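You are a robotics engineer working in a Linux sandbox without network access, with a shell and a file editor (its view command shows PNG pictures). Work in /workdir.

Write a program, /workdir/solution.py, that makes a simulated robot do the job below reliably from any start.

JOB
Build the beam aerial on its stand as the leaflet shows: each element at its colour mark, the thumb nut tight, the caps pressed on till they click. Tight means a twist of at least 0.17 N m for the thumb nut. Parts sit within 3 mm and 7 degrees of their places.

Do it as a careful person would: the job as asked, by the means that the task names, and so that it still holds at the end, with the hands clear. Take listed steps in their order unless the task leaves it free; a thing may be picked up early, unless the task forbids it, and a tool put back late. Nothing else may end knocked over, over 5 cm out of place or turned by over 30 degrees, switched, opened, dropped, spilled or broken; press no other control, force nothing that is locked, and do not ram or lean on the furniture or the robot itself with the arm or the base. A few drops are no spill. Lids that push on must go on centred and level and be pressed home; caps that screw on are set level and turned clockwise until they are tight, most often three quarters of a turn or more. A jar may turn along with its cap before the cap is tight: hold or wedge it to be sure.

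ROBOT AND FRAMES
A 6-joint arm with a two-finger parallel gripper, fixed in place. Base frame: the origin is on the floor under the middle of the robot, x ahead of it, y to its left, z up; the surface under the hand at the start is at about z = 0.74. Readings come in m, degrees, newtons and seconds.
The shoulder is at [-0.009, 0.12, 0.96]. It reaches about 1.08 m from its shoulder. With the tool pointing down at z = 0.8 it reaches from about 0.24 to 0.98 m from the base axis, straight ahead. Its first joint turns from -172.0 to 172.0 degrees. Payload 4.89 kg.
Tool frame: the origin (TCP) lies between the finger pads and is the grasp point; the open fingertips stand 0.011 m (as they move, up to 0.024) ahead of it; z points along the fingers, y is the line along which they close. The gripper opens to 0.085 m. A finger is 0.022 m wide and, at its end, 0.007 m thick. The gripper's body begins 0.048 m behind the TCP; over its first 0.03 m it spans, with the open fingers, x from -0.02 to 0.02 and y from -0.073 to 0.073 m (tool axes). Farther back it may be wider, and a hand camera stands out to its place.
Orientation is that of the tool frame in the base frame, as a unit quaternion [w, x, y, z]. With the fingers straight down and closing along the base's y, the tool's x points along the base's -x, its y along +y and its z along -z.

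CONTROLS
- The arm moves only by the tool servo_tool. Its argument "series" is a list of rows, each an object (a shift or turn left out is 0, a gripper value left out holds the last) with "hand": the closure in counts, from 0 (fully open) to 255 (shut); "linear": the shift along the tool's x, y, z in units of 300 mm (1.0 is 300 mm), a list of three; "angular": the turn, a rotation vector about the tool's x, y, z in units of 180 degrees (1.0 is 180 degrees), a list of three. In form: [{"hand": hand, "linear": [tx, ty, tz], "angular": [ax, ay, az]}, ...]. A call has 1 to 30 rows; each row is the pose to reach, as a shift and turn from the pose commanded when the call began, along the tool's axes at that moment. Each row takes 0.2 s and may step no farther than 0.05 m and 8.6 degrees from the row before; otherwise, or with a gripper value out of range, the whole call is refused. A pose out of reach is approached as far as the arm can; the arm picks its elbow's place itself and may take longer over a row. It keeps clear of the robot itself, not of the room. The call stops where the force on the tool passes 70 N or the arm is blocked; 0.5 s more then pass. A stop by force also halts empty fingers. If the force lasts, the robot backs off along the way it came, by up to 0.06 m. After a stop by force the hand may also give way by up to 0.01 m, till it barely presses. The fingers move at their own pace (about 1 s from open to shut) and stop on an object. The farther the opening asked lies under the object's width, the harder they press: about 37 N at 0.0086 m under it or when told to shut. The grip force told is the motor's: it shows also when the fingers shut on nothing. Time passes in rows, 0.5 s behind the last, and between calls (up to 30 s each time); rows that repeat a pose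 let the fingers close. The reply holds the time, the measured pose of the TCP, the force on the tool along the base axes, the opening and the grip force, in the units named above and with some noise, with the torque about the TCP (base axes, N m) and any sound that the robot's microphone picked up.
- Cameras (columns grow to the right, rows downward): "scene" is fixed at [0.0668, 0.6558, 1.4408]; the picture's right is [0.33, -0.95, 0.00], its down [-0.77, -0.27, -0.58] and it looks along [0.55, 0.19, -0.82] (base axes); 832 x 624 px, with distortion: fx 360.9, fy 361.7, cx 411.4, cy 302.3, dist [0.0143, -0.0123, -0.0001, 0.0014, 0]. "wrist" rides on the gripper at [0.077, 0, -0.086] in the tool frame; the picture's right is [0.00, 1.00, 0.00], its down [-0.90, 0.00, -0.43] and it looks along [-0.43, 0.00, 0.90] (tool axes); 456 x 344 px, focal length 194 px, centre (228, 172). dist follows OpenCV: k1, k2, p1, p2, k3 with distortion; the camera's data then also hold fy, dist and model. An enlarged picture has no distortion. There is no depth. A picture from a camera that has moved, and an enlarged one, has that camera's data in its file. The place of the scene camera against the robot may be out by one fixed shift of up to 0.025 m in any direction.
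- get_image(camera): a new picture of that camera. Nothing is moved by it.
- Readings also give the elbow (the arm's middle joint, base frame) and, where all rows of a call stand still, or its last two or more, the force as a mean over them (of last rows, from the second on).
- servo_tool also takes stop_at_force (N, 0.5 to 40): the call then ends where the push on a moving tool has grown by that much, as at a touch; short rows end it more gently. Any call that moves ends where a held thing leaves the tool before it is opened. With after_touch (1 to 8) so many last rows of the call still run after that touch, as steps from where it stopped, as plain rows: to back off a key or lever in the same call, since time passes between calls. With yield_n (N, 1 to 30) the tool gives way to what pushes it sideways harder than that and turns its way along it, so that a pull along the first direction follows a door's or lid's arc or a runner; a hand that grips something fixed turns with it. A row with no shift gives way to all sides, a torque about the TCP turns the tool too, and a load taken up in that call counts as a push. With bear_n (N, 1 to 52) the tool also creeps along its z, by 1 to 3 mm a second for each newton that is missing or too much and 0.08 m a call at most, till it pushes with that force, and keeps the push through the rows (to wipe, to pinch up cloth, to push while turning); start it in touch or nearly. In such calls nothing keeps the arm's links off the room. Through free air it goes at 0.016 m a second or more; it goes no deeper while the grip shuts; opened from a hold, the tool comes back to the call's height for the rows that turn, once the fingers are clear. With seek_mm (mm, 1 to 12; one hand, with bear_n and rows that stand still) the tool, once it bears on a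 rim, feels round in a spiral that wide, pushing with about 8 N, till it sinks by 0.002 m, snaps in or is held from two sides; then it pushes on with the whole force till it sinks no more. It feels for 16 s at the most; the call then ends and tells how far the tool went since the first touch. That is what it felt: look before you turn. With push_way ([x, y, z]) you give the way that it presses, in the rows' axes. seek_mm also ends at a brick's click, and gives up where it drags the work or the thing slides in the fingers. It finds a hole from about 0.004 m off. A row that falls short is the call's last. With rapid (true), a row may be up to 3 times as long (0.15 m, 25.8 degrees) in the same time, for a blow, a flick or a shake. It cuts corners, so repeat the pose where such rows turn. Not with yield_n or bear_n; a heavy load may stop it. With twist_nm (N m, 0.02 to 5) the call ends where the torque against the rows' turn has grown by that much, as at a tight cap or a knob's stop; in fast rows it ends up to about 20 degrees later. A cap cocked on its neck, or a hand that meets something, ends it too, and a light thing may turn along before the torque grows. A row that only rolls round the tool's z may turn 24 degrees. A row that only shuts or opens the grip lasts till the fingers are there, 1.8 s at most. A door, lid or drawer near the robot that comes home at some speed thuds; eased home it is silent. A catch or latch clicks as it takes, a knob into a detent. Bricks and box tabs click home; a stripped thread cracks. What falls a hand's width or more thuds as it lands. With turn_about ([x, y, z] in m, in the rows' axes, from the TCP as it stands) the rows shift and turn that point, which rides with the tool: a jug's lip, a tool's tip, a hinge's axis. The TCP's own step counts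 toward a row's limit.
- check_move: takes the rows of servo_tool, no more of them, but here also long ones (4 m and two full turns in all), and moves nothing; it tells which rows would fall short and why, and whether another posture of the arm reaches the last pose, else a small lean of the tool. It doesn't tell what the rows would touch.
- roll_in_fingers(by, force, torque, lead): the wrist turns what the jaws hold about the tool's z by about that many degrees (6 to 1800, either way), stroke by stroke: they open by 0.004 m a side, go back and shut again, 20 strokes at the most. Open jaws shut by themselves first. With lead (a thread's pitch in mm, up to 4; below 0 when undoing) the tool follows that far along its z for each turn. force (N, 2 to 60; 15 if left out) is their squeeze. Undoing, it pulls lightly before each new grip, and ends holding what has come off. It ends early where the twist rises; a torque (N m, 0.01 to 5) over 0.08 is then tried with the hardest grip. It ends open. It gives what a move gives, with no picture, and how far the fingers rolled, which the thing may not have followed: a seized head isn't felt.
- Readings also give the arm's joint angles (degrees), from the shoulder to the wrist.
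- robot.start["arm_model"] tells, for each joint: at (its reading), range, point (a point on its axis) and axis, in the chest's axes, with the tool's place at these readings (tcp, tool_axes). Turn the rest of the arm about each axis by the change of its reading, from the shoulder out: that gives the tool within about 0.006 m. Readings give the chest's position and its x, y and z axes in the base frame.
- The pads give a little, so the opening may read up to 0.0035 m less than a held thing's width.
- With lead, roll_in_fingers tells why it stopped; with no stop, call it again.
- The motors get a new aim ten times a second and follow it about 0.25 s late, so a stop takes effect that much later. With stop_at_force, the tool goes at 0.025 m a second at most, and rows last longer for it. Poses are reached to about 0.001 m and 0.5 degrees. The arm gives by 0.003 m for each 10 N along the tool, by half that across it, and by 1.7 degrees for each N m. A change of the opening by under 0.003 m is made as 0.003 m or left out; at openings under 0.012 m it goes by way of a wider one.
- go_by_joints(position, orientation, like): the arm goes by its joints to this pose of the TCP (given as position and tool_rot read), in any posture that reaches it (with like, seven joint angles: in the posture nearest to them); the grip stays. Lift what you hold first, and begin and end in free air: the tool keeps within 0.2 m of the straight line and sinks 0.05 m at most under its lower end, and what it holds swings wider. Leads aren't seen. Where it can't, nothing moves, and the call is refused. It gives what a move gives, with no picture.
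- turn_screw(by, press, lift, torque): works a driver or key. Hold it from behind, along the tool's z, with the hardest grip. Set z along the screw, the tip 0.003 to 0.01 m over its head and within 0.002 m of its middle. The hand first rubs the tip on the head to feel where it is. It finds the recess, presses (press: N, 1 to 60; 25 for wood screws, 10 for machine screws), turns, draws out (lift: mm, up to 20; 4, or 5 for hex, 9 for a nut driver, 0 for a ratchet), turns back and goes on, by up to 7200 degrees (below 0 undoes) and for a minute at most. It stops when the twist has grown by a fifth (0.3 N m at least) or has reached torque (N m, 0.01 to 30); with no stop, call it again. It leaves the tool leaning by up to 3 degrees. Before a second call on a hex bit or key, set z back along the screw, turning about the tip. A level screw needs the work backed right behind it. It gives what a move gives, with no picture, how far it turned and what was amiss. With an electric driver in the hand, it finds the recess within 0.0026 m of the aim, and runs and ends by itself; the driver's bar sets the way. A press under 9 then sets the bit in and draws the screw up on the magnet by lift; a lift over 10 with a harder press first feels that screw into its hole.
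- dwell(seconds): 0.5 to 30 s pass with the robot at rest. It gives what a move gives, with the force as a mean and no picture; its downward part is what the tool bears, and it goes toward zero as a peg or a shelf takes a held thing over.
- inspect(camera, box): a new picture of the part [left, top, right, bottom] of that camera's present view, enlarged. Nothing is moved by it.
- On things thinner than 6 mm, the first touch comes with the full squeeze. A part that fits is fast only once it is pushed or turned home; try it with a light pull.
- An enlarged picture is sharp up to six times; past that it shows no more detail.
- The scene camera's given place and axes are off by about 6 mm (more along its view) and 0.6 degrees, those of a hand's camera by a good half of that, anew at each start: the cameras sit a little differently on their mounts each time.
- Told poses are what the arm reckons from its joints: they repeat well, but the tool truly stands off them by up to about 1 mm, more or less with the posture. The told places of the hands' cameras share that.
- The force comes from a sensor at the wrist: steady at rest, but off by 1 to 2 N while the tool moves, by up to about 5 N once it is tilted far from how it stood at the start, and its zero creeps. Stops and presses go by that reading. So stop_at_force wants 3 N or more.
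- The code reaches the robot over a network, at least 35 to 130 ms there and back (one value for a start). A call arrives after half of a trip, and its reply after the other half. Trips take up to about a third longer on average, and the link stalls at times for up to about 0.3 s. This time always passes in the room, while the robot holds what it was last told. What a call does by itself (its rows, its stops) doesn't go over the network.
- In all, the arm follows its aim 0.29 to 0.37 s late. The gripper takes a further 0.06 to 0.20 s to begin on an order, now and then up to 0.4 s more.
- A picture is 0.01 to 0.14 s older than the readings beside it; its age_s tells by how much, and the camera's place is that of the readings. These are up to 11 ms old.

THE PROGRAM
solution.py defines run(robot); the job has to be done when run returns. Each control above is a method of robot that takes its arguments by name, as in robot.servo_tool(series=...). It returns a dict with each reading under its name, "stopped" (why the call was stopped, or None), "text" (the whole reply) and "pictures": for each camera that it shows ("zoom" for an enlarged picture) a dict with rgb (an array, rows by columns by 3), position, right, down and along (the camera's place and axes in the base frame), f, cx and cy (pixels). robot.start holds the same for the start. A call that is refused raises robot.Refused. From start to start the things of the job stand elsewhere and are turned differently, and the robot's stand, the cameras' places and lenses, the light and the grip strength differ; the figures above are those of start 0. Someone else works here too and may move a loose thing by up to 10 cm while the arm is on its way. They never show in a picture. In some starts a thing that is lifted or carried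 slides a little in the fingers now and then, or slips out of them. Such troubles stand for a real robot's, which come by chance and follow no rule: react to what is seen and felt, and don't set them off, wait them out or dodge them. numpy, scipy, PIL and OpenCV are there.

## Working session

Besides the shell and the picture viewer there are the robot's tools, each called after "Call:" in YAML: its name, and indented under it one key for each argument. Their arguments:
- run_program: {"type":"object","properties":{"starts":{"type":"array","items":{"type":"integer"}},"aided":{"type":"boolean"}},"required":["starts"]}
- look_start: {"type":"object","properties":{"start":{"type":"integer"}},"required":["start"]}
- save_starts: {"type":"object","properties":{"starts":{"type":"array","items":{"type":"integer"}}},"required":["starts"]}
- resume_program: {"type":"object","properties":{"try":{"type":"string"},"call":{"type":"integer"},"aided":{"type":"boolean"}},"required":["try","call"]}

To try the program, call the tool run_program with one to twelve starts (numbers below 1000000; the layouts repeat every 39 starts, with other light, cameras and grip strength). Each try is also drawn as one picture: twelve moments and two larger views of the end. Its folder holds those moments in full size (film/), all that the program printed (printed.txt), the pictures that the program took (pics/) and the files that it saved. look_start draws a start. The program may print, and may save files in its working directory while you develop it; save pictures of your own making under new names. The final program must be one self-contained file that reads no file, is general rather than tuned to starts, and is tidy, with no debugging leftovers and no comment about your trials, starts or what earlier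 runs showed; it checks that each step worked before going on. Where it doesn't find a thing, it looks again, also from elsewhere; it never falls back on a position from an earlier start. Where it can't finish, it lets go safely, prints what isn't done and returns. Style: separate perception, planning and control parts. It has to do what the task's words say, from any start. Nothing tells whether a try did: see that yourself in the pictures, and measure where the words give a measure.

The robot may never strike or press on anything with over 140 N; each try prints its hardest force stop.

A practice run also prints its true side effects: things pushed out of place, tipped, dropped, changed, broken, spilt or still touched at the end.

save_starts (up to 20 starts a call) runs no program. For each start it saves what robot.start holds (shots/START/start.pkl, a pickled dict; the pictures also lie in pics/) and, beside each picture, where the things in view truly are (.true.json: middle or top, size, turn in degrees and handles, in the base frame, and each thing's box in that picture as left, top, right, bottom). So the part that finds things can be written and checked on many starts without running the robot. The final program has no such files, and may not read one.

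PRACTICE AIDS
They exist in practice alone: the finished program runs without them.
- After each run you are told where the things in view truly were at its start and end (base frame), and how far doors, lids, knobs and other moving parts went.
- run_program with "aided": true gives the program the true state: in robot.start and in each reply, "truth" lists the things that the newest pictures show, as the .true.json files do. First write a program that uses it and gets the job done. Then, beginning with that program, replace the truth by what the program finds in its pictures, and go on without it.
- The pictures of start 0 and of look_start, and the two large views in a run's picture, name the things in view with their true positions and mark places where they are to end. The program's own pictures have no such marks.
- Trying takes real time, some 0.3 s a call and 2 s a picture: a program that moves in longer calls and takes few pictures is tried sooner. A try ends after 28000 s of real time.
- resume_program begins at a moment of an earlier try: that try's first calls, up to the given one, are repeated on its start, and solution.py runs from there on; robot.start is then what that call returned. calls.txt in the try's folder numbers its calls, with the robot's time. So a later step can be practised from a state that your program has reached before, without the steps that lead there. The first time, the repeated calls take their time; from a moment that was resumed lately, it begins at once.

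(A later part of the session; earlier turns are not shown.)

```bash
cd /workdir && cat w/src/f_control* w/src/g_job*
```

```text
# =============================================================================
# Control: the arm and the jaws
# =============================================================================

class Setback(Exception):
    """A step went wrong in a way that another try may mend."""


class Arm:
    """Moves the tool through poses of the base frame, and keeps the latest readings."""
    COUNTS, OPENINGS = (255, 225, 200, 170, 128, 0), (0, 9.9, 18.0, 27.9, 41.8, 85.3)

    def __init__(self, robot):
        self.robot = robot
        self.clicks = 0
        self.note(robot.start)
        self.aim = self.tool

    def note(self, reply):
        self.reply, self.stopped = reply, reply.get("stopped") or ""
        self.tool = pose(reply["position"], Rotation.from_quat(np.roll(reply["tool_rot"], -1)).as_matrix())
        self.opening = reply["opening"]
        self.force = np.array(reply["ft_force"])
        self.clicks += any(sound in str(reply.get("heard")) for sound in ("snap", "click"))

    def call(self, control, **arguments):
        try:
            self.note(control(**arguments))
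        except self.robot.Refused as refusal:
            self.aim = self.tool
            raise Setback(f"a move was refused: {refusal}") from refusal
        if "left the tool" in self.stopped:
            self.aim = self.tool
            raise Setback("the part slipped out of the fingers")

    def follow(self, poses, jaws=None, **options):
        """Goes through poses that lie close together. Tells whether it got there without a stop."""
        steps = []
        for start, end in zip([self.aim, *poses], poses):
            step = inverse(start) @ end
            count = int(max(np.linalg.norm(place(step)) / 0.045, angle_of(step) / 8)) + 1
            steps += [blend(start, end, (k + 1) / count) for k in range(count)]
        for first in range(0, len(steps), 30):
            moves = [inverse(self.aim) @ step for step in steps[first:first + 30]]
            rows = [{"linear": (place(move) / 0.3).tolist(), "angular": (rotation_vector(move) / np.pi).tolist()}
                    for move in moves]
            if jaws is not None:
                rows[0]["hand"] = round(float(np.interp(jaws, self.OPENINGS, self.COUNTS)))
            self.call(self.robot.servo_tool, series=rows, **options)
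            self.aim = steps[first:first + 30][-1]
            if self.stopped or not is_close(self.tool, self.aim, 0.02, 6):
                self.aim = self.tool
                return False
        return True

    def travel(self, poses):
        """Goes through free air and comes to rest at the last pose."""
        if not self.follow([*poses, poses[-1], poses[-1]]):
            raise Setback(f"the arm didn't get there: {self.stopped or 'it fell short'}")
        if not is_close(self.tool, self.aim, 1.5 * MM, 1.0):
            self.trim(1.0 * MM)

    def trim(self, tolerance):
        """Makes small moves until the readings show the tool at its aim."""
        goal = self.aim
        for _ in range(6):
            if is_close(self.tool, goal, tolerance, 0.4) or np.linalg.norm(self.force) > 12:
                break
            self.aim = self.tool
            self.follow([goal] * 3)
        if not is_close(self.tool, goal, 2 * MM, 1.5):
            self.aim = self.tool
            raise Setback("the hand is held off its aim")
        self.aim = goal

    def feel(self, goal, force):
        """Goes slowly and straight toward the goal. Tells whether it touched something before."""
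        count = int(np.linalg.norm(place(goal) - place(self.aim)) / (2 * MM)) + 1
        return not self.follow([blend(self.aim, goal, (k + 1) / count) for k in range(count)], stop_at_force=force)

    def slide(self, offset):
        """Goes straight by this offset (base frame), at an easy pace."""
        count = int(np.linalg.norm(offset) / 0.016) + 1
        self.travel([pose(np.multiply(offset, k / count)) @ self.aim for k in range(1, count + 1)])

    def back_off(self, distance):
        self.slide(-distance * self.aim[:3, 2])

    def set_jaws(self, opening):
        """Opens or shuts the jaws to so many millimetres; at zero they grip as hard as they can."""
        if not opening or abs(opening * MM - self.opening) > 1.5 * MM:
            self.follow([self.aim] * 3, jaws=opening)

    def grips(self, grasp):
        """Whether the jaws have shut as far as this grasp lets them; the pads give a little."""
        return -3.5 - grasp.give < self.opening / MM - grasp.width < 2

    def seek(self):
        """Lets a held part that bears on a rim feel round for the way down."""
        self.follow([self.aim] * 3, bear_n=8, seek_mm=3, push_way=(-self.aim[2, :3]).tolist())
        self.aim = self.tool

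    def roll(self, **options):
        """Turns what the jaws hold about the tool's axis. Tells how far the fingers rolled."""
        self.call(self.robot.roll_in_fingers, **options)
        self.aim = self.tool
        return abs(float(self.reply.get("fingers rolled", 0)))


# =============================================================================
# The job
# =============================================================================

TABLE_GUESS = 0.74
OVERVIEW = (0.55, 0.48, 22)     # radius, height over the table and outward lean of the tool
NEAR_VIEW = (0.72, 0.38, -5)
STATIONS = [(0, NEAR_VIEW), (-28, NEAR_VIEW), (-30, OVERVIEW), (30, OVERVIEW), (28, NEAR_VIEW)]
MORE_STATIONS = [(14, (0.8, 0.33, 5)), (-14, (0.8, 0.33, 5)), (-40, (0.78, 0.33, 5)), (-45, (0.55, 0.38, -10)),
                 (0, (0.55, 0.3, 10)), (45, (0.55, 0.38, -10)), (40, (0.78, 0.33, 5))]
SIDE_VIEWS = [(0, 0), (-90, 0), (90, 0), (0, -25), (0, 25), (-90, 28), (90, 28), (0, 45)]      # roll, lean
CALIBRATION_VIEWS = [(0.22, 0, 0), (0.22, -65, 0), (0.22, -130, 0), (0.25, -90, 28), (0.25, 0, 25), (0.25, 90, 28),
                     (0.22, 130, 0), (0.22, 65, 0), (0.24, 0, -25), (0.35, 0, 0)]     # distance, roll, lean

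TWISTS = (0.32, 0.32, 0.32, 0.32, 0.22)     # newton metres on the thumb nut; the last is for fingers that slip
PITCH = 1.25                    # of its thread, millimetres
PRESSES = (16, 26, 36)          # newtons on a cap, from try to try
TOUCH = 6                       # newtons at which a feeling move ends
HOME = 3.5 * MM                 # a part that stands less high over its seat hangs on nothing
MOST_STEPS = 25                 # for one seat


class GiveUp(Exception):
    """The job can't be finished."""


@dataclass(eq=False)
class Seat:
    """A place on the aerial: so far along the boom and so high over the table (millimetres)."""
    kind: Kind
    pin: float
    height: float
    part: Part = None           # what is on the pin
    grasp: Grasp = None         # with which it was brought
    goal: np.ndarray = None     # its pose on the seat, the way round that it was brought
    clicks: int = 0             # how many had been heard before it came
    presses: int = 0
    tight: bool = False
    done: bool = False

    def __str__(self):
        return self.kind.name + (f" on pin {PINS.index(self.pin) + 1}" if self.pin in PINS else "")


class Workplace:
    """Gets the hand about, and keeps the scene up to date."""

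    def __init__(self, robot):
        self.arm = Arm(robot)
        self.camera = Camera(robot, self.arm)
        self.kinematics = Kinematics(robot.start)
        self.scene = self.planner = self.azimuth = None
        self.held = self.grasp = None       # the part in the hand, and how it is held
        self.lost_at = None                 # the kind of part that has just gone missing, and where
        self.scans = []                     # what the camera has seen of the table since then

    # ---- getting about ----

    def station(self, azimuth, view, level):
        radius, height, lean = view
        position = np.r_[(self.kinematics.base + radius * heading(azimuth))[:2], level + height]
        return self.kinematics.tool(position, apply(turn(Z, azimuth) @ turn(Y, -lean), -Z), 0)

    def load(self):
        return shape_boxes(self.held.kind.shape).at(self.grasp.held) if self.held else None

    def try_to_go(self, goal):
        path = self.planner.path(self.arm.aim, goal, self.arm.opening / MM, self.planner.obstacles(self.held), self.load())
        if path:
            self.arm.travel(path)
        return bool(path)

    def go(self, goal):
        if not self.try_to_go(goal):
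            raise Setback("there is no clear way")

    def viewpoints(self, point, distance, ways):
        """Brings the camera before a point, in turn in each of these (roll, lean) ways that has room."""
        for roll, lean in ways:
            if self.try_to_go(self.kinematics.looking_at(point, self.camera.mounting.on_tool, distance, roll, lean)):
                yield roll

    def look_at(self, point, distance):
        if next(self.viewpoints(point, distance, ((0, 0), (0, 20), (90, 0), (-90, 0), (0, 40))), None) is None:
            raise Setback("there is no place to look from")

    def get_clear(self):
        """Lifts the hand where a setback has left it close to something."""
        obstacles = self.planner.obstacles(self.held)
        if self.planner.clearance(self.arm.aim, self.arm.opening / MM, obstacles, self.load()) < 3 * MM:
            self.arm.feel(shift(z=STAND_OFF) @ self.arm.aim, 2 * TOUCH)

    # ---- looking round ----

    def overlook(self, azimuth):
        """Goes to the high view of the table, by a way that passes over everything on it."""
        above = self.station(bearing(place(self.arm.aim) - self.kinematics.base), OVERVIEW, TABLE_GUESS)
        self.arm.travel(self.kinematics.between(self.arm.aim, above)
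                        + self.kinematics.between(above, self.station(azimuth, OVERVIEW, TABLE_GUESS)))

    def find_stand(self):
        """Finds the stand and the leaflet, and calibrates the camera on the stand."""
        start = bearing(place(self.arm.tool) - self.kinematics.base)
        self.arm.set_jaws(85)
        for swing in (0, 35, -35, 70, -70, 105, -105):
            self.overlook(np.clip(start + swing, -140, 140))
            if (stand := find_stand(self.camera, TABLE_GUESS)) is not None:
                break
        else:
            raise Setback("the stand isn't to be seen")
        self.azimuth = bearing(place(stand) - self.kinematics.base)
        self.overlook(self.azimuth)
        self.take_stock(stand)
        shots = []
        for distance, roll, lean in CALIBRATION_VIEWS:
            goal = self.kinematics.looking_at(place(stand) + 0.05 * Z, self.camera.mounting.on_tool, distance, roll, lean)
            if self.try_to_go(goal):
                self.arm.follow([goal])
                shots.append((self.arm.tool, self.camera.enlarge(apply(stand, STAND.box_corners()), 0.012)))
        if len(shots) < 5:
            raise Setback("the camera can't get round the stand")
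        mounting, stand, support = calibrate(shots, stand, self.arm.opening)
        trace("calibrated", len(shots), place(stand), bearing(stand[:3, 0]), support, mounting.drift, place(mounting.correction), mounting.lens)
        if support < CONFIRMED:
            raise Setback("the stand doesn't show clearly")
        self.camera.mounting = mounting
        self.go(self.station(self.azimuth, OVERVIEW, self.scene.level))
        self.take_stock(stand)

    def take_stock(self, stand):
        view = self.camera.whole()
        self.scene = Scene(stand, find_leaflet(view, stand))
        self.planner = Planner(self.kinematics, self.scene)
        self.scene.map.read(view, view.silhouette(self.scene.things() + self.scene.paper()))
        trace("leaflet", view=view, items=self.scene.paper()[:1] + self.scene.things())

    def survey(self, stations, wanted=None):
        """Scans the table from these stations; with `wanted`, only till no part of that kind is missing."""
        for swing, view in stations:
            if wanted and wanted not in self.scene.missing():
                return
            if self.try_to_go(self.station(self.azimuth + swing, view, self.scene.level)):
                self.scan()

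    def scan(self):
        self.arm.set_jaws(85)
        self.scans.append(scan(self.camera, self.scene))

    def hunt(self, kind):
        """Looks closely, from several sides, at what the last scans show of a part that lies on something."""
        for lump in lumps(self.scene, kind, self.scans)[:4] if kind in self.scene.missing() else ():
            trace("lump", kind.name, lump.centre, lump.along, lump.length, lump.votes)
            distance = 0.2 + kind.shape.sides.max() / 3
            views = [view_of_lump(self.camera, kind, lump)
                     for _ in itertools.islice(self.viewpoints(lump.centre, distance, SIDE_VIEWS), 3)]
            if len(views) > 1 and (part := recognise_perched(self.scene, kind, lump, views)):
                self.scene.parts.append(part)
                if kind not in self.scene.missing():
                    return

    def search(self, kind, stations):
        self.survey(stations, kind)
        self.hunt(kind)

    def prepare(self):
        for tries_left in (2, 1, 0):
            try:
                self.find_stand()
                break
            except Setback:
                if not tries_left:
                    raise
        self.survey(STATIONS)
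        for kind in self.scene.missing():
            self.survey(MORE_STATIONS, kind)
        self.planner.note_furniture()
        for kind in self.scene.missing():
            self.hunt(kind)
        trace("scene", scene=self.scene, planner=self.planner, mounting=self.camera.mounting)

    def strike(self, part, point):
        """Takes a part off the scene that isn't where it was thought to be."""
        self.scene.parts.remove(part)
        self.lost_at, self.scans = (part.kind, np.r_[point[:2], self.scene.level]), []

    def look_round(self):
        """Looks for the part that has just gone missing: near by first, then all over the table."""
        (kind, point), self.lost_at = self.lost_at, None
        self.look_at(point, 0.36)
        self.scan()
        self.search(kind, STATIONS)

    def look_again(self, part, reach=0.008):
        where, support = measure_lying(self.camera, self.scene, part, reach)
        if support is not None and support < CONFIRMED:
            self.scene.refuted.append(part)
            self.strike(part, part.middle)
            raise Setback(f"the {part.kind.name} isn't where it was")
        part.pose = where


class Handler(Workplace):
    """Takes parts and puts them down."""

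    def approach(self, part, choose):
        """Brings the hand before a part, for the grasp that `choose` gives once the part is measured from there."""
        for looks in range(5):
            if (grasp := choose()) is None:
                return None
            stand_off = grasp.tool @ shift(z=-STAND_OFF)
            self.arm.set_jaws(grasp.opening)
            if looks and is_close(self.arm.aim, stand_off, 4 * MM, 4):
                return grasp
            trace("grasp", part.kind.name, grasp.width, grasp.cost, grasp.mounts, grasp.rights, grasp.tool[:3, 2], self.kinematics.roll(grasp.tool))
            with self.planner.noting_failure(grasp):
                self.go(stand_off)
            self.look_again(part)
        raise Setback(f"the {part.kind.name} doesn't lie still")

    def close_on(self, part, grasp):
        """From the stand-off, grips a part; the fingers must shut to its width."""
        with self.planner.noting_failure(grasp):
            self.arm.travel([grasp.tool @ shift(z=-0.025)])
            self.arm.trim(0.7 * MM)
            if not self.arm.feel(grasp.tool, TOUCH) or is_close(self.arm.tool, grasp.tool, 2.5 * MM, 2):
                self.arm.set_jaws(0)
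                if self.arm.grips(grasp):
                    self.held, self.grasp = part, grasp
                    return
            self.arm.set_jaws(grasp.opening)
            self.arm.back_off(STAND_OFF)
            if not part.mounted:
                self.strike(part, part.middle)
            raise Setback(f"the fingers didn't get round the {part.kind.name}")

    def pick_up(self, part, grasp):
        self.close_on(part, grasp)
        held, support = measure_gripped(self.camera, self.scene, part, grasp.tool @ grasp.held)
        if support > CONFIRMED:
            self.grasp = replace(grasp, held=held)
        self.arm.back_off(STAND_OFF)

    def let_go(self, where):
        self.arm.set_jaws(self.grasp.opening)
        self.held.pose, self.held.perched, self.held = where, False, None
        self.arm.back_off(STAND_OFF)

    def put_down(self, grasp):
        """Leaves the held part on a free place, as upright as this grasp allows; failing that, where it was."""
        part = self.held
        for placing in filter(None, (self.planner.on_table(part, grasp), Placing(grasp.tool @ grasp.held, 0.0, 0.0))):
            tool = placing.pose @ inverse(grasp.held)
            trace("put down", part.kind.name, place(placing.pose), placing.pose[2, 2], placing.drop, tool[:3, 2])
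            part.parked = not is_close(tool, grasp.tool, MM, 1)
            if self.try_to_go(shift(z=placing.drop + 0.02) @ tool if part.parked else tool @ shift(z=-STAND_OFF)):
                break
        else:
            raise Setback("there is no clear way")
        if not part.parked:
            self.planner.failed_grasps.append(grasp.tool)
        self.arm.feel(shift(z=placing.drop or -MM) @ tool, TOUCH - 1)
        self.let_go(placing.pose)
        self.look_again(part, 0.012)

    def relocate(self, part):
        """Puts a part where it is easier to get at, turned toward upright. Tells whether that could be begun."""
        grasp = self.approach(part, lambda: self.planner.to_move(part, self.arm.aim, self.planner.obstacles(part)))
        if grasp:
            self.pick_up(part, grasp)
            self.put_down(grasp)
        return grasp is not None


class Builder(Handler):
    """Fills the aerial's seats in the leaflet's order."""

    def __init__(self, robot):
        super().__init__(robot)
        self.seats = [Seat(BOOM, 0, BOOM_SEAT), Seat(NUT, 0, BOOM_TOP), *(Seat(SADDLE, pin, SADDLE_SEAT) for pin in PINS),
                      *(Seat(kind, pin, ELEMENT_SEAT) for pin, kind in zip(PINS, ELEMENTS.values())),
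                      *(Seat(CAP, pin, CAP_SEAT) for pin in PINS)]

    def pose_of(self, seat):
        return self.scene.seat_pose(seat.pin, seat.height)

    # ---- one part ----

    def check_hold(self, planned):
        """Measures how the carried part sits between the pads; one that sits badly is a setback."""
        held, support = measure_carried(self.camera, self.scene, self.held, self.grasp.held)
        if support > CONFIRMED:
            self.grasp = replace(self.grasp, held=held)
        if support < CONFIRMED or not is_close(held, planned.held, 5.5 * MM, 6) or not self.arm.grips(planned):
            raise Setback("it has shifted in the fingers")

    def lower(self, seat, where, seek):
        """Lowers the held part on to its seat, which shows at `where`. Tells whether it went on."""
        tool = where @ inverse(self.grasp.held)
        drop = self.planner.drop_for(seat.goal @ inverse(self.grasp.held), self.grasp, self.planner.obstacles(self.held))
        if drop is None:
            raise Setback("the fingers have no room at the seat")
        highest = tool[2, 3] + drop + HOME + (STUD_TOP - BOOM_TOP) * MM * (seat.kind is NUT)
        bottom = shift(z=drop if drop > MM else -2 * MM) @ tool
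        self.arm.feel(bottom, TOUCH)
        if seek and self.arm.tool[2, 3] > highest:
            self.arm.seek()
            self.arm.feel(shift(z=bottom[2, 3] - self.arm.aim[2, 3]) @ self.arm.aim, TOUCH)
        trace("down", seat, drop / MM, (place(self.arm.tool) - place(tool)) / MM, self.arm.force)
        return self.arm.tool[2, 3] < highest

    def mount(self, seat):
        """Carries the held part over its seat, lines it up by sight and puts it on."""
        part = self.held
        placing = self.planner.on_seat(part.kind, self.grasp, self.pose_of(seat), self.planner.obstacles(part))
        if placing is None:
            raise Setback("the hand has no room at the seat")
        seat.goal, seat.clicks = placing.pose, self.arm.clicks
        entry = (PIN_TOP if seat.pin else STUD_TOP) + 4 - seat.height
        hover = shift(z=(PIN_TOP + 13 - seat.height) * MM) @ seat.goal @ inverse(self.grasp.held)
        self.go(hover)
        for attempt in range(3):
            self.check_hold(seat.grasp)
            where = measure_seat(self.camera, self.scene, seat.goal, [(part.kind.shape, self.arm.tool @ self.grasp.held)])
            self.arm.travel([shift(z=entry * MM) @ where @ inverse(self.grasp.held)])
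            self.arm.trim(0.45 * MM)
            if self.lower(seat, where, seek=attempt > 0):
                return self.send_home(seat, where)
            self.arm.slide((hover[2, 3] - self.arm.aim[2, 3]) * Z)
        raise Setback("it doesn't go on")

    def send_home(self, seat, where):
        """Fastens the held part that is on its pin, lets go of it and looks at how it sits."""
        seat.part, self.held.mounted = self.held, True
        try:
            if seat.kind is NUT:
                seat.tight = self.tighten(where @ inverse(seat.grasp.held))
            elif seat.kind is CAP:
                force, seat.presses = PRESSES[seat.presses], seat.presses + 1
                self.arm.feel(shift(z=-(4 + 0.3 * force) * MM) @ where @ inverse(self.grasp.held), force)
        finally:
            self.let_go(seat.goal)
        self.inspect(seat, where)

    def tighten(self, tool):
        """Runs the nut down its thread; `tool` is the hand's pose at the end. Tells whether it came tight."""
        for twist in TWISTS:
            height = self.arm.tool[2, 3] - tool[2, 3]
            rolled = self.arm.roll(by=1800, force=25, torque=twist, lead=PITCH)
            trace("rolled", rolled, (place(self.arm.tool) - place(tool)) / MM, self.arm.stopped)
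            if self.arm.stopped:
                return "rose to the torque" in self.arm.stopped
            height = max(1.5 * MM, height - rolled / 360 * PITCH * MM)
            self.arm.travel([pose(place(tool) + height * Z, self.arm.aim[:3, :3])])
        return False

    def inspect(self, seat, where):
        """Looks from near by whether the part on a pin is there and home. Gives its pose."""
        part = seat.part
        found, support = measure_on_pin(self.camera, self.scene, part, where)
        if support < CONFIRMED:
            seat.part = None
            self.strike(part, place(where))
            raise Setback("it isn't on its pin")
        sits = found[2, 3] - where[2, 3] < HOME
        fast = {NUT: seat.tight, CAP: self.arm.clicks > seat.clicks}.get(seat.kind, True)
        part.pose, seat.done = seat.goal if sits else found, sits and fast
        return where if sits else found

    def finish(self, seat):
        """Takes hold again of a part that is on its pin but not home: to fasten it, or to put it on anew."""
        part, hand = seat.part, inverse(seat.grasp.held)
        self.arm.set_jaws(seat.grasp.opening)
        self.go(part.pose @ hand @ shift(z=-STAND_OFF))
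        where = measure_seat(self.camera, self.scene, seat.goal)
        found = self.inspect(seat, where)
        if seat.done:
            return
        if seat.presses == len(PRESSES):
            raise GiveUp(f"the {seat} doesn't click")
        self.close_on(part, replace(seat.grasp, tool=found @ hand))
        if seat.kind is CAP or (seat.kind is NUT and not seat.tight):
            return self.send_home(seat, where)
        if seat.kind is NUT:
            self.unscrew()
        seat.part, seat.tight, part.mounted = None, False, False
        self.arm.slide(STAND_OFF * Z)
        self.mount(seat)

    def unscrew(self):
        """Takes off a nut that has bound before it was down."""
        for _ in range(4):
            self.arm.roll(by=-1800, force=25, lead=-PITCH)
            if "come off" in self.arm.stopped:
                return
        self.let_go(self.held.pose)
        raise GiveUp("the thumb nut is stuck")

    def fetch(self, seat):
        """Mounts the handiest loose part, or takes a step toward making one handy."""
        def choose(part):
            return (self.planner.to_mount(part, self.pose_of(seat), self.arm.aim)
                    or self.planner.to_move(part, self.arm.aim, self.planner.obstacles(part)))

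        parts = sorted(self.scene.loose(seat.kind), key=lambda part: (not part.is_upright, flat_distance(part.middle, place(self.scene.stand))))
        for part in parts:
            if grasp := self.approach(part, functools.partial(choose, part)):
                self.pick_up(part, grasp)
                seat.grasp = grasp
                return self.mount(seat) if grasp.mounts else self.put_down(grasp)
        if not any(self.relocate(other) for part in parts for other in self.planner.neighbours(part)):
            raise GiveUp(f"the {seat.kind.name} lies where the hand can't get at it")

    def in_the_way(self):
        """The loose parts that would be hard to get at, by the time that they are needed, where they lie now."""
        seats = [seat for seat in self.seats if not seat.done]
        for part in self.scene.loose():
            last = max((index for index, seat in enumerate(seats) if seat.kind is part.kind), default=0)
            coming = [(seat.kind.shape, self.pose_of(seat)) for seat in seats[:last]]
            if not part.parked and self.planner.gets_hemmed_in(part, coming):
                yield part

    # ---- the whole ----

    def advance(self, seat):
        """Takes the next step that this seat needs."""
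        if self.held and self.arm.opening < 2 * MM:
            self.strike(self.held, place(self.arm.tool))
            self.held = None
        self.get_clear()
        if self.held:
            self.put_down(self.grasp)
        elif self.lost_at:
            self.look_round()
        elif seat.part:
            self.finish(seat)
        elif not self.scene.loose(seat.kind):
            self.scans = []
            self.search(seat.kind, STATIONS + MORE_STATIONS)
            if not self.scene.loose(seat.kind):
                raise GiveUp(f"the {seat.kind.name} isn't to be found")
        elif not (seat.kind.is_long and any(self.relocate(part) for part in self.in_the_way())):
            self.fetch(seat)

    def fill(self, seat):
        for _ in range(MOST_STEPS):
            if seat.done:
                return
            try:
                self.advance(seat)
            except Setback as setback:
                print(f"{seat}: {setback}; trying again")
                trace("SETBACK", seat, setback)
        if not seat.done:
            raise GiveUp(f"the {seat} took too many tries")

    def study_boom(self):
        """Measures the boom as it is clamped, and gives each element the pin with its colour mark."""
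        boom = self.scene.boom()
        self.look_at(boom.middle, 0.26)
        sight = Sight(self.camera.close_up(BOOM.shape, boom.pose, 0.01), BOOM.shape, self.scene.near(boom.middle, 0.1, boom))
        where, support = locate(sight, boom.pose, 2 * MM, 1.5, 0.3 * MM)
        trace("boom", (place(where) - place(boom.pose)) / MM, np.degrees(rotation_vector(inverse(boom.pose) @ where))[2], support, view=sight.view, items=[(BOOM.shape, where, sight.screens)])
        if support > BORNE_OUT:
            boom.pose = pose(place(boom.pose), where[:3, :3])
        for seat, colour in zip((seat for seat in self.seats if seat.height == ELEMENT_SEAT), read_marks(sight.view, where) or ()):
            seat.kind = ELEMENTS[colour]

    def build(self):
        for seat in self.seats:
            self.fill(seat)
            if seat.kind is NUT:
                self.study_boom()

    def withdraw(self):
        """Puts down what is still held, and takes the hand up and away."""
        for _ in range(3 if self.planner else 0):
            with contextlib.suppress(Setback):
                self.get_clear()
                if self.held and self.arm.opening > 2 * MM:
                    self.put_down(self.grasp)
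                self.held = None
                return self.go(self.station(self.azimuth, OVERVIEW, self.scene.level))


def run(robot):
    builder = Builder(robot)
    try:
        builder.prepare()
        builder.build()
    except (GiveUp, Setback) as reason:
        print(f"Stopping: {reason}.")
        trace("GIVE UP", reason)
    builder.withdraw()
    undone = [str(seat) for seat in builder.seats if not seat.done]
    print("Not done: " + ", ".join(undone) if undone else "The aerial is built.")
```

```bash
cd /workdir && cat w/src/a_geo* w/src/b_parts*
```

```text
import contextlib
import functools
import heapq
import itertools
from dataclasses import dataclass, field, replace

import cv2
import numpy as np
from scipy import ndimage
from scipy.optimize import least_squares
from scipy.spatial import ConvexHull
from scipy.spatial.transform import Rotation

MM = 1e-3
X, Y, Z = np.eye(3)


# =============================================================================
# Geometry: poses are 4 x 4 matrices, lengths metres, angles degrees
# =============================================================================

def pose(position=(0, 0, 0), rotation=None):
    matrix = np.eye(4)
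    matrix[:3, 3] = position
    if rotation is not None:
        matrix[:3, :3] = rotation
    return matrix


def shift(x=0.0, y=0.0, z=0.0):
    return pose((x, y, z))


def turn(axis, degrees):
    return pose(rotation=Rotation.from_rotvec(np.radians(degrees) * np.asarray(axis, float)).as_matrix())


def screw(six):
    """The pose of a shift (three values) and a rotation vector (three, in radians)."""
    return pose(six[:3], cv2.Rodrigues(np.asarray(six[3:6], float))[0])


def inverse(matrix):
    return np.linalg.inv(matrix)


def about(frame, move):
    """A move that is given in this frame's axes and about its origin, as one of the outer frame."""
    return frame @ move @ inverse(frame)


def apply(matrix, points):
    return np.asarray(points, float) @ matrix[:3, :3].T + matrix[:3, 3]


def place(matrix):
    return matrix[:3, 3].copy()


def rotation_vector(matrix):
    return Rotation.from_matrix(matrix[:3, :3]).as_rotvec()


def angle_of(matrix):
    return float(np.degrees(np.linalg.norm(rotation_vector(matrix))))


def is_close(first, second, distance, degrees):
    step = inverse(first) @ second
    return np.linalg.norm(place(step)) < distance and angle_of(step) < degrees


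def unit(vector):
    vector = np.asarray(vector, float)
    return vector / np.maximum(np.linalg.norm(vector, axis=-1, keepdims=True), 1e-12)


def bearing(vector):
    return float(np.degrees(np.arctan2(vector[1], vector[0])))


def heading(degrees):
    return np.array([np.cos(np.radians(degrees)), np.sin(np.radians(degrees)), 0.0])


def wrap(degrees, period=360.0):
    return (degrees + period / 2) % period - period / 2


def flat_distance(a, b):
    return float(np.hypot(a[0] - b[0], a[1] - b[1]))


def blend(start, end, fraction):
    """The pose that lies this far along the straight way between two poses."""
    step = inverse(start) @ end
    return start @ screw(fraction * np.r_[place(step), rotation_vector(step)])


class Solid:
    """A convex body, given by its corners in millimetres."""

    def __init__(self, corners):
        self.corners = np.asarray(corners, float) * MM
        hull = ConvexHull(self.corners)
        self.planes = np.unique(np.round(hull.equations, 7), axis=0)
        self.ridges = []
        for i, triangle in enumerate(hull.simplices):
            for k, j in enumerate(hull.neighbors[i]):
                first, second = hull.equations[i, :3], hull.equations[j, :3]
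                if j > i and first @ second < 0.99999:
                    self.ridges.append((*self.corners[np.delete(triangle, k)], first, second))

    def distance(self, points):
        """How far points lie outside (never overrated); below zero inside."""
        return (points @ self.planes[:, :3].T + self.planes[:, 3]).max(axis=-1)

    def hides(self, points, eye):
        """Which points are out of sight from the eye because of this body."""
        height = points @ self.planes[:, :3].T + self.planes[:, 3] + 0.03 * MM
        rate = (eye - points) @ self.planes[:, :3].T
        rate[np.abs(rate) < 1e-12] = 1e-12
        crossing = -height / rate
        enter = np.where(rate < 0, crossing, 0.0).max(axis=1)
        leave = np.where(rate > 0, crossing, 1.0).min(axis=1)
        return np.maximum(enter, 0.0) < np.minimum(leave, 1.0)


def block(xs, ys, zs):
    return Solid(list(itertools.product(xs, ys, zs)))


def prism(axis, span, outline):
    """An outline in the two other axes, drawn out along this axis (0, 1 or 2)."""
    return Solid([np.insert(np.array(corner, float), axis, end) for corner in outline for end in span])


def circle(radius, centre, axis=2, sides=32):
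    angles = np.arange(sides) * 2 * np.pi / sides
    return np.insert(radius * np.c_[np.cos(angles), np.sin(angles)], axis, 0.0, axis=1) + centre


def lathe(profile, centre=(0, 0, 0), axis=2, sides=32):
    """A round body from pairs of radius and place along its axis."""
    return Solid(np.vstack([circle(radius, centre + along * np.eye(3)[axis], axis, sides)
                            for radius, along in profile]))


class Shape:
    """Convex bodies and outlines drawn on them (holes, marks), with points along all their edges."""

    def __init__(self, solids, outlines=(), spacing=0.8):
        self.solids = list(solids)
        self.corners = np.vstack([solid.corners for solid in self.solids])
        self.low, self.high = self.corners.min(axis=0), self.corners.max(axis=0)
        self.middle, self.sides = (self.low + self.high) / 2, self.high - self.low
        ridges = [ridge + (False,) for solid in self.solids for ridge in solid.ridges]
        for outline, normal in outlines:
            outline = np.asarray(outline, float) * MM
            ridges += [(a, b, normal, normal, True) for a, b in zip(outline, np.roll(outline, -1, axis=0))]
        rows = []
        for a, b, first, second, drawn in ridges:
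            count = max(1, round(np.linalg.norm(b - a) / (spacing * MM)))
            along = (np.arange(count)[:, None] + 0.5) / count
            rows.append(np.c_[a + along * (b - a), np.tile(np.r_[unit(b - a), first, second, drawn], (count, 1))])
        rows = np.vstack(rows)
        points, tangents, first, second, drawn = np.split(rows, [3, 6, 9, 12], axis=1)
        drawn = drawn[:, 0] > 0
        sharp = drawn | ((first * second).sum(axis=1) < np.cos(np.radians(25)))
        filled = self._filled_share(points, tangents, first)
        keep = (filled < 0.95) & (drawn | ~sharp | (np.abs(filled - 0.5) > 0.045))
        self.points, self.tangents, self.sharp = points[keep], tangents[keep], sharp[keep]
        self.first, self.second, self.drawn = first[keep], second[keep], drawn[keep]

    def _filled_share(self, points, tangents, normals):
        """How much of a small ring round each edge point is material: a half on a mere seam."""
        angles = (np.arange(36) + 0.37)[:, None, None] * np.pi / 18
        ring = points + 0.05 * MM * (np.cos(angles) * normals + np.sin(angles) * np.cross(tangents, normals))
        inside = np.zeros(ring.shape[:2], bool)
        for solid in self.solids:
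            near = solid.distance(points) < 0.1 * MM
            inside[:, near] |= solid.distance(ring[:, near]) < 0
        return inside.mean(axis=0)

    def distance(self, points):
        return np.min([solid.distance(points) for solid in self.solids], axis=0)

    def hides(self, points, eye):
        return np.any([solid.hides(points, eye) for solid in self.solids], axis=0)

    def seen_from(self, eye):
        """Indices of the edge points that show from the eye: creases that face it, and outlines."""
        sight = unit(eye - self.points)
        first, second = (sight * self.first).sum(axis=1), (sight * self.second).sum(axis=1)
        index = np.flatnonzero(np.where(self.sharp, np.maximum(first, second) > 0.03, first * second < 0))
        return index[~self.hides(self.points[index], eye)]

    def box_corners(self):
        return np.array(list(itertools.product(*zip(self.low, self.high))))


# =============================================================================
# The kit and the hand: shapes in millimetres, each about its hole, underside at zero
# =============================================================================

SIDES = (1, -1)
PINS = (-150, -85, -42, 48, 135)
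BOOM_SEAT, BOOM_TOP, STUD_TOP, PIN_TOP = 64, 84, 92, 112    # heights over the table
SADDLE_SEAT, ELEMENT_SEAT, CAP_SEAT = 76, 88, 102
MARK = (14.5, 19.5)                                         # a colour mark's span, from its pin
HUES = {"red": 0, "gold": 43, "green": 135, "blue": 220, "purple": 278, "orange": 20, "teal": 185}
ELEMENT_LENGTHS = {"red": 172, "gold": 163, "green": 153, "blue": 147, "purple": 141}


def peg(radius, foot, top, x=0.0):
    return lathe([(radius, foot), (radius, top - 1.3), (radius - 1, top)], (x, 0, 0), sides=20)


def hole(radius, height, x=0.0, y=0.0, normal=Z):
    return circle(radius, (x, y, height)), normal


LOCATING_PIN = Shape([peg(2.45, BOOM_SEAT, 73, 22)], spacing=0.3)
STAND = Shape(
    [block((-48, 48), (-38, 38), (0, 6)), lathe([(12.5, 6), (12.5, 56)]), block((-30, 30), (-15.4, 15.4), (56, 64)),
     peg(3, BOOM_SEAT, STUD_TOP), *LOCATING_PIN.solids]
    + [prism(0, (-26, 26), [(s * 10.4, 64), (s * 15.4, 64), (s * 15.4, 72), (s * 12.2, 72), (s * 10.4, 70)])
       for s in SIDES],
    [hole(4, 6.3, a * 38, b * 28) for a in SIDES for b in SIDES], spacing=1.2)

LEAFLET = Shape([block((-211, 211), (0, 303), (-2, 0))], spacing=6.0)   # x along its lower edge
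LEAFLET_FOOT = Shape([block((-211, 211), (0, 195), (0, 2))], spacing=20.0)
LEAFLET_SLOPE = turn(X, 60)


@dataclass(frozen=True)
class Grip:
    """Where the pads take a part (millimetres, in the part's frame)."""
    width: float
    centre: tuple           # a point that has to lie between the pads
    across: int             # the axis along which they close
    bite: float             # how far the fingertips go past that point, at the most
    cost: float = 0.0


@dataclass(eq=False)
class Kind:
    """A sort of part."""
    name: str
    colour: str
    shape: Shape
    twins: tuple            # the turns about its hole that leave it looking the same
    tumbles: list           # the attitudes, other than upright, in which it can lie
    grips: list             # with these it can be put on the aerial
    other_grips: list       # with these it can only be moved or turned over

    @property
    def attitudes(self):
        return [pose(), *self.tumbles]

    @property
    def is_long(self):
        return self.shape.sides.max() > 0.1


ROUND = tuple(range(0, 360, 15))

BOOM = Kind(
    "boom", "white",
    Shape([block((-176, 162), (-10, 10), (0, 20))] + [peg(2.5, 20, 48, x) for x in PINS],
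          [hole(radius, z, x, normal=up) for radius, x in ((3.4, 0), (2.9, 22)) for z, up in ((20, Z), (0, -Z))]
          + [([(x + MARK[a], b * 9.5, 20) for a, b in ((0, 1), (1, 1), (1, -1), (0, -1))], Z) for x in PINS], 1.0),
    (0,), [turn(X, 90), turn(X, -90)],
    [Grip(20, (x, 0, 15), 1, 7, abs(x + 7) / 25) for x in (-7, -63, 70)],
    [Grip(5, (-42, 0, 38), 0, 8, 1), Grip(5, (48, 0, 38), 0, 8, 3)]
    + [Grip(20, (x, 0, 10), 2, 7, abs(x + 7) / 25) for x in (-7, -63, 70)])

NUT = Kind(
    "thumb nut", "orange",
    Shape([lathe([(7, 0), (7, 4.15)]), lathe([(12, 4.15), (12, 14.95)])],
          [hole(3.2, 14.95), hole(3.2, 0, normal=-Z)], 0.5),
    ROUND, [turn(X, 90), turn(X, 180)], [Grip(24, (0, 0, 10), 0, 6.5)], [Grip(24, (0, 0, 7.5), 0, 4, 0.5)])

SADDLE = Kind(
    "saddle", "white",
    Shape([block((-13, 13), (-15.5, 15.5), (8, 12))]
          + [prism(0, (-13, 13), [(s * 10.4, 8), (s * 15.5, 8), (s * 15.5, 0), (s * 12, 0), (s * 10.4, 1.9)])
             for s in SIDES]
          + [prism(1, (-15.5, 15.5), [(s * 7.4, 12), (s * 13, 12), (s * 13, 20), (s * 9.2, 20), (s * 7.4, 18)])
             for s in SIDES],
          [hole(3, 12), hole(3, 8, normal=-Z)], 0.5),
    (0, 180), [turn(X, 90), turn(Y, 90), turn(X, 180)],
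    [Grip(31, (0, 0, 9), 1, 5.5), Grip(26, (0, 0, 13), 0, 4, 0.3)], [])

ELEMENTS = {colour: Kind(
    f"{colour} element", colour,
    Shape([block((-7, 7), (-15, 15), (0, 14)), lathe([(3.8, -length / 2), (3.8, length / 2)], (0, 0, 7), axis=1)],
          [hole(2.85, 14), hole(2.85, 0, normal=-Z)], 0.7),
    (0, 180), [turn(Y, 90)], [Grip(14, (0, 0, 9), 0, 5)],
    [Grip(14, (0, 0, 7), 2, 4)] + [Grip(30, (x, 0, 12), 1, 1.8, 4) for x in (-5, 5)]
    + [Grip(7.5, (0, s * y, 7), across, 4.5, y / 20) for s in SIDES for y in (30, 58) for across in (0, 2)])
    for colour, length in ELEMENT_LENGTHS.items()}

CAP = Kind(
    "cap", "black", Shape([lathe([(8.4, 0), (8.4, 14), (6.5, 16.5)])], [hole(3.2, 0, normal=-Z)], 0.5),
    ROUND, [turn(X, 90), turn(X, 180)], [Grip(17, (0, 0, 10), 0, 6.5)], [Grip(17, (0, 0, 3), 0, 6.5, 0.5)])

KIT = {BOOM: 1, **{kind: 1 for kind in ELEMENTS.values()}, NUT: 1, SADDLE: 5, CAP: 5}


@dataclass(eq=False)
class Part:
    kind: Kind
    pose: np.ndarray
    mounted: bool = False
    perched: bool = False       # it lies on or against something, not flat on the table
    parked: bool = False        # it has been put where it is out of the way

    @property
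    def is_upright(self):
        return self.pose[2, 2] > 0.99 and not self.perched

    @property
    def middle(self):
        return apply(self.pose, self.kind.shape.middle)


def resting(kind, attitude, centre, degrees, level):
    """The pose of a part that lies in this attitude on a level plane, its middle over this point."""
    turned = turn(Z, degrees) @ attitude
    middle = apply(turned, kind.shape.middle)
    lowest = apply(turned, kind.shape.corners)[:, 2].min()
    return shift(centre[0] - middle[0], centre[1] - middle[1], level - lowest) @ turned


def fingertips(opening):
    """How far the fingertips stand ahead of the tool's origin at this opening (millimetres)."""
    return np.sqrt(57.5 ** 2 - (opening / 2 - 5.7) ** 2) - 33.5


@functools.lru_cache(maxsize=None)
def fingers(opening):
    tip, inner = fingertips(opening), opening / 2
    pieces = [(11, 0, 6.6, 37.5, 0), (7.5, 6.6, 13.5, 38, 6), (14, 0, 32, 58, 37)]
    return [block((-half, half), (s * (inner + near), s * (inner + far)), (tip - top, tip - end))
            for half, near, far, top, end in pieces for s in SIDES]


HAND_CAMERA = (0.077, 0.0, -0.086)
HAND_BODY = [block((-20, 20), (-73, 73), (-100, -48)), block((-20, 20), (-45, 45), (-48, -36)),
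             block((-40, 40), (-40, 40), (-290, -78)), block((-55, 99), (-15, 15), (-122, -81))]
```

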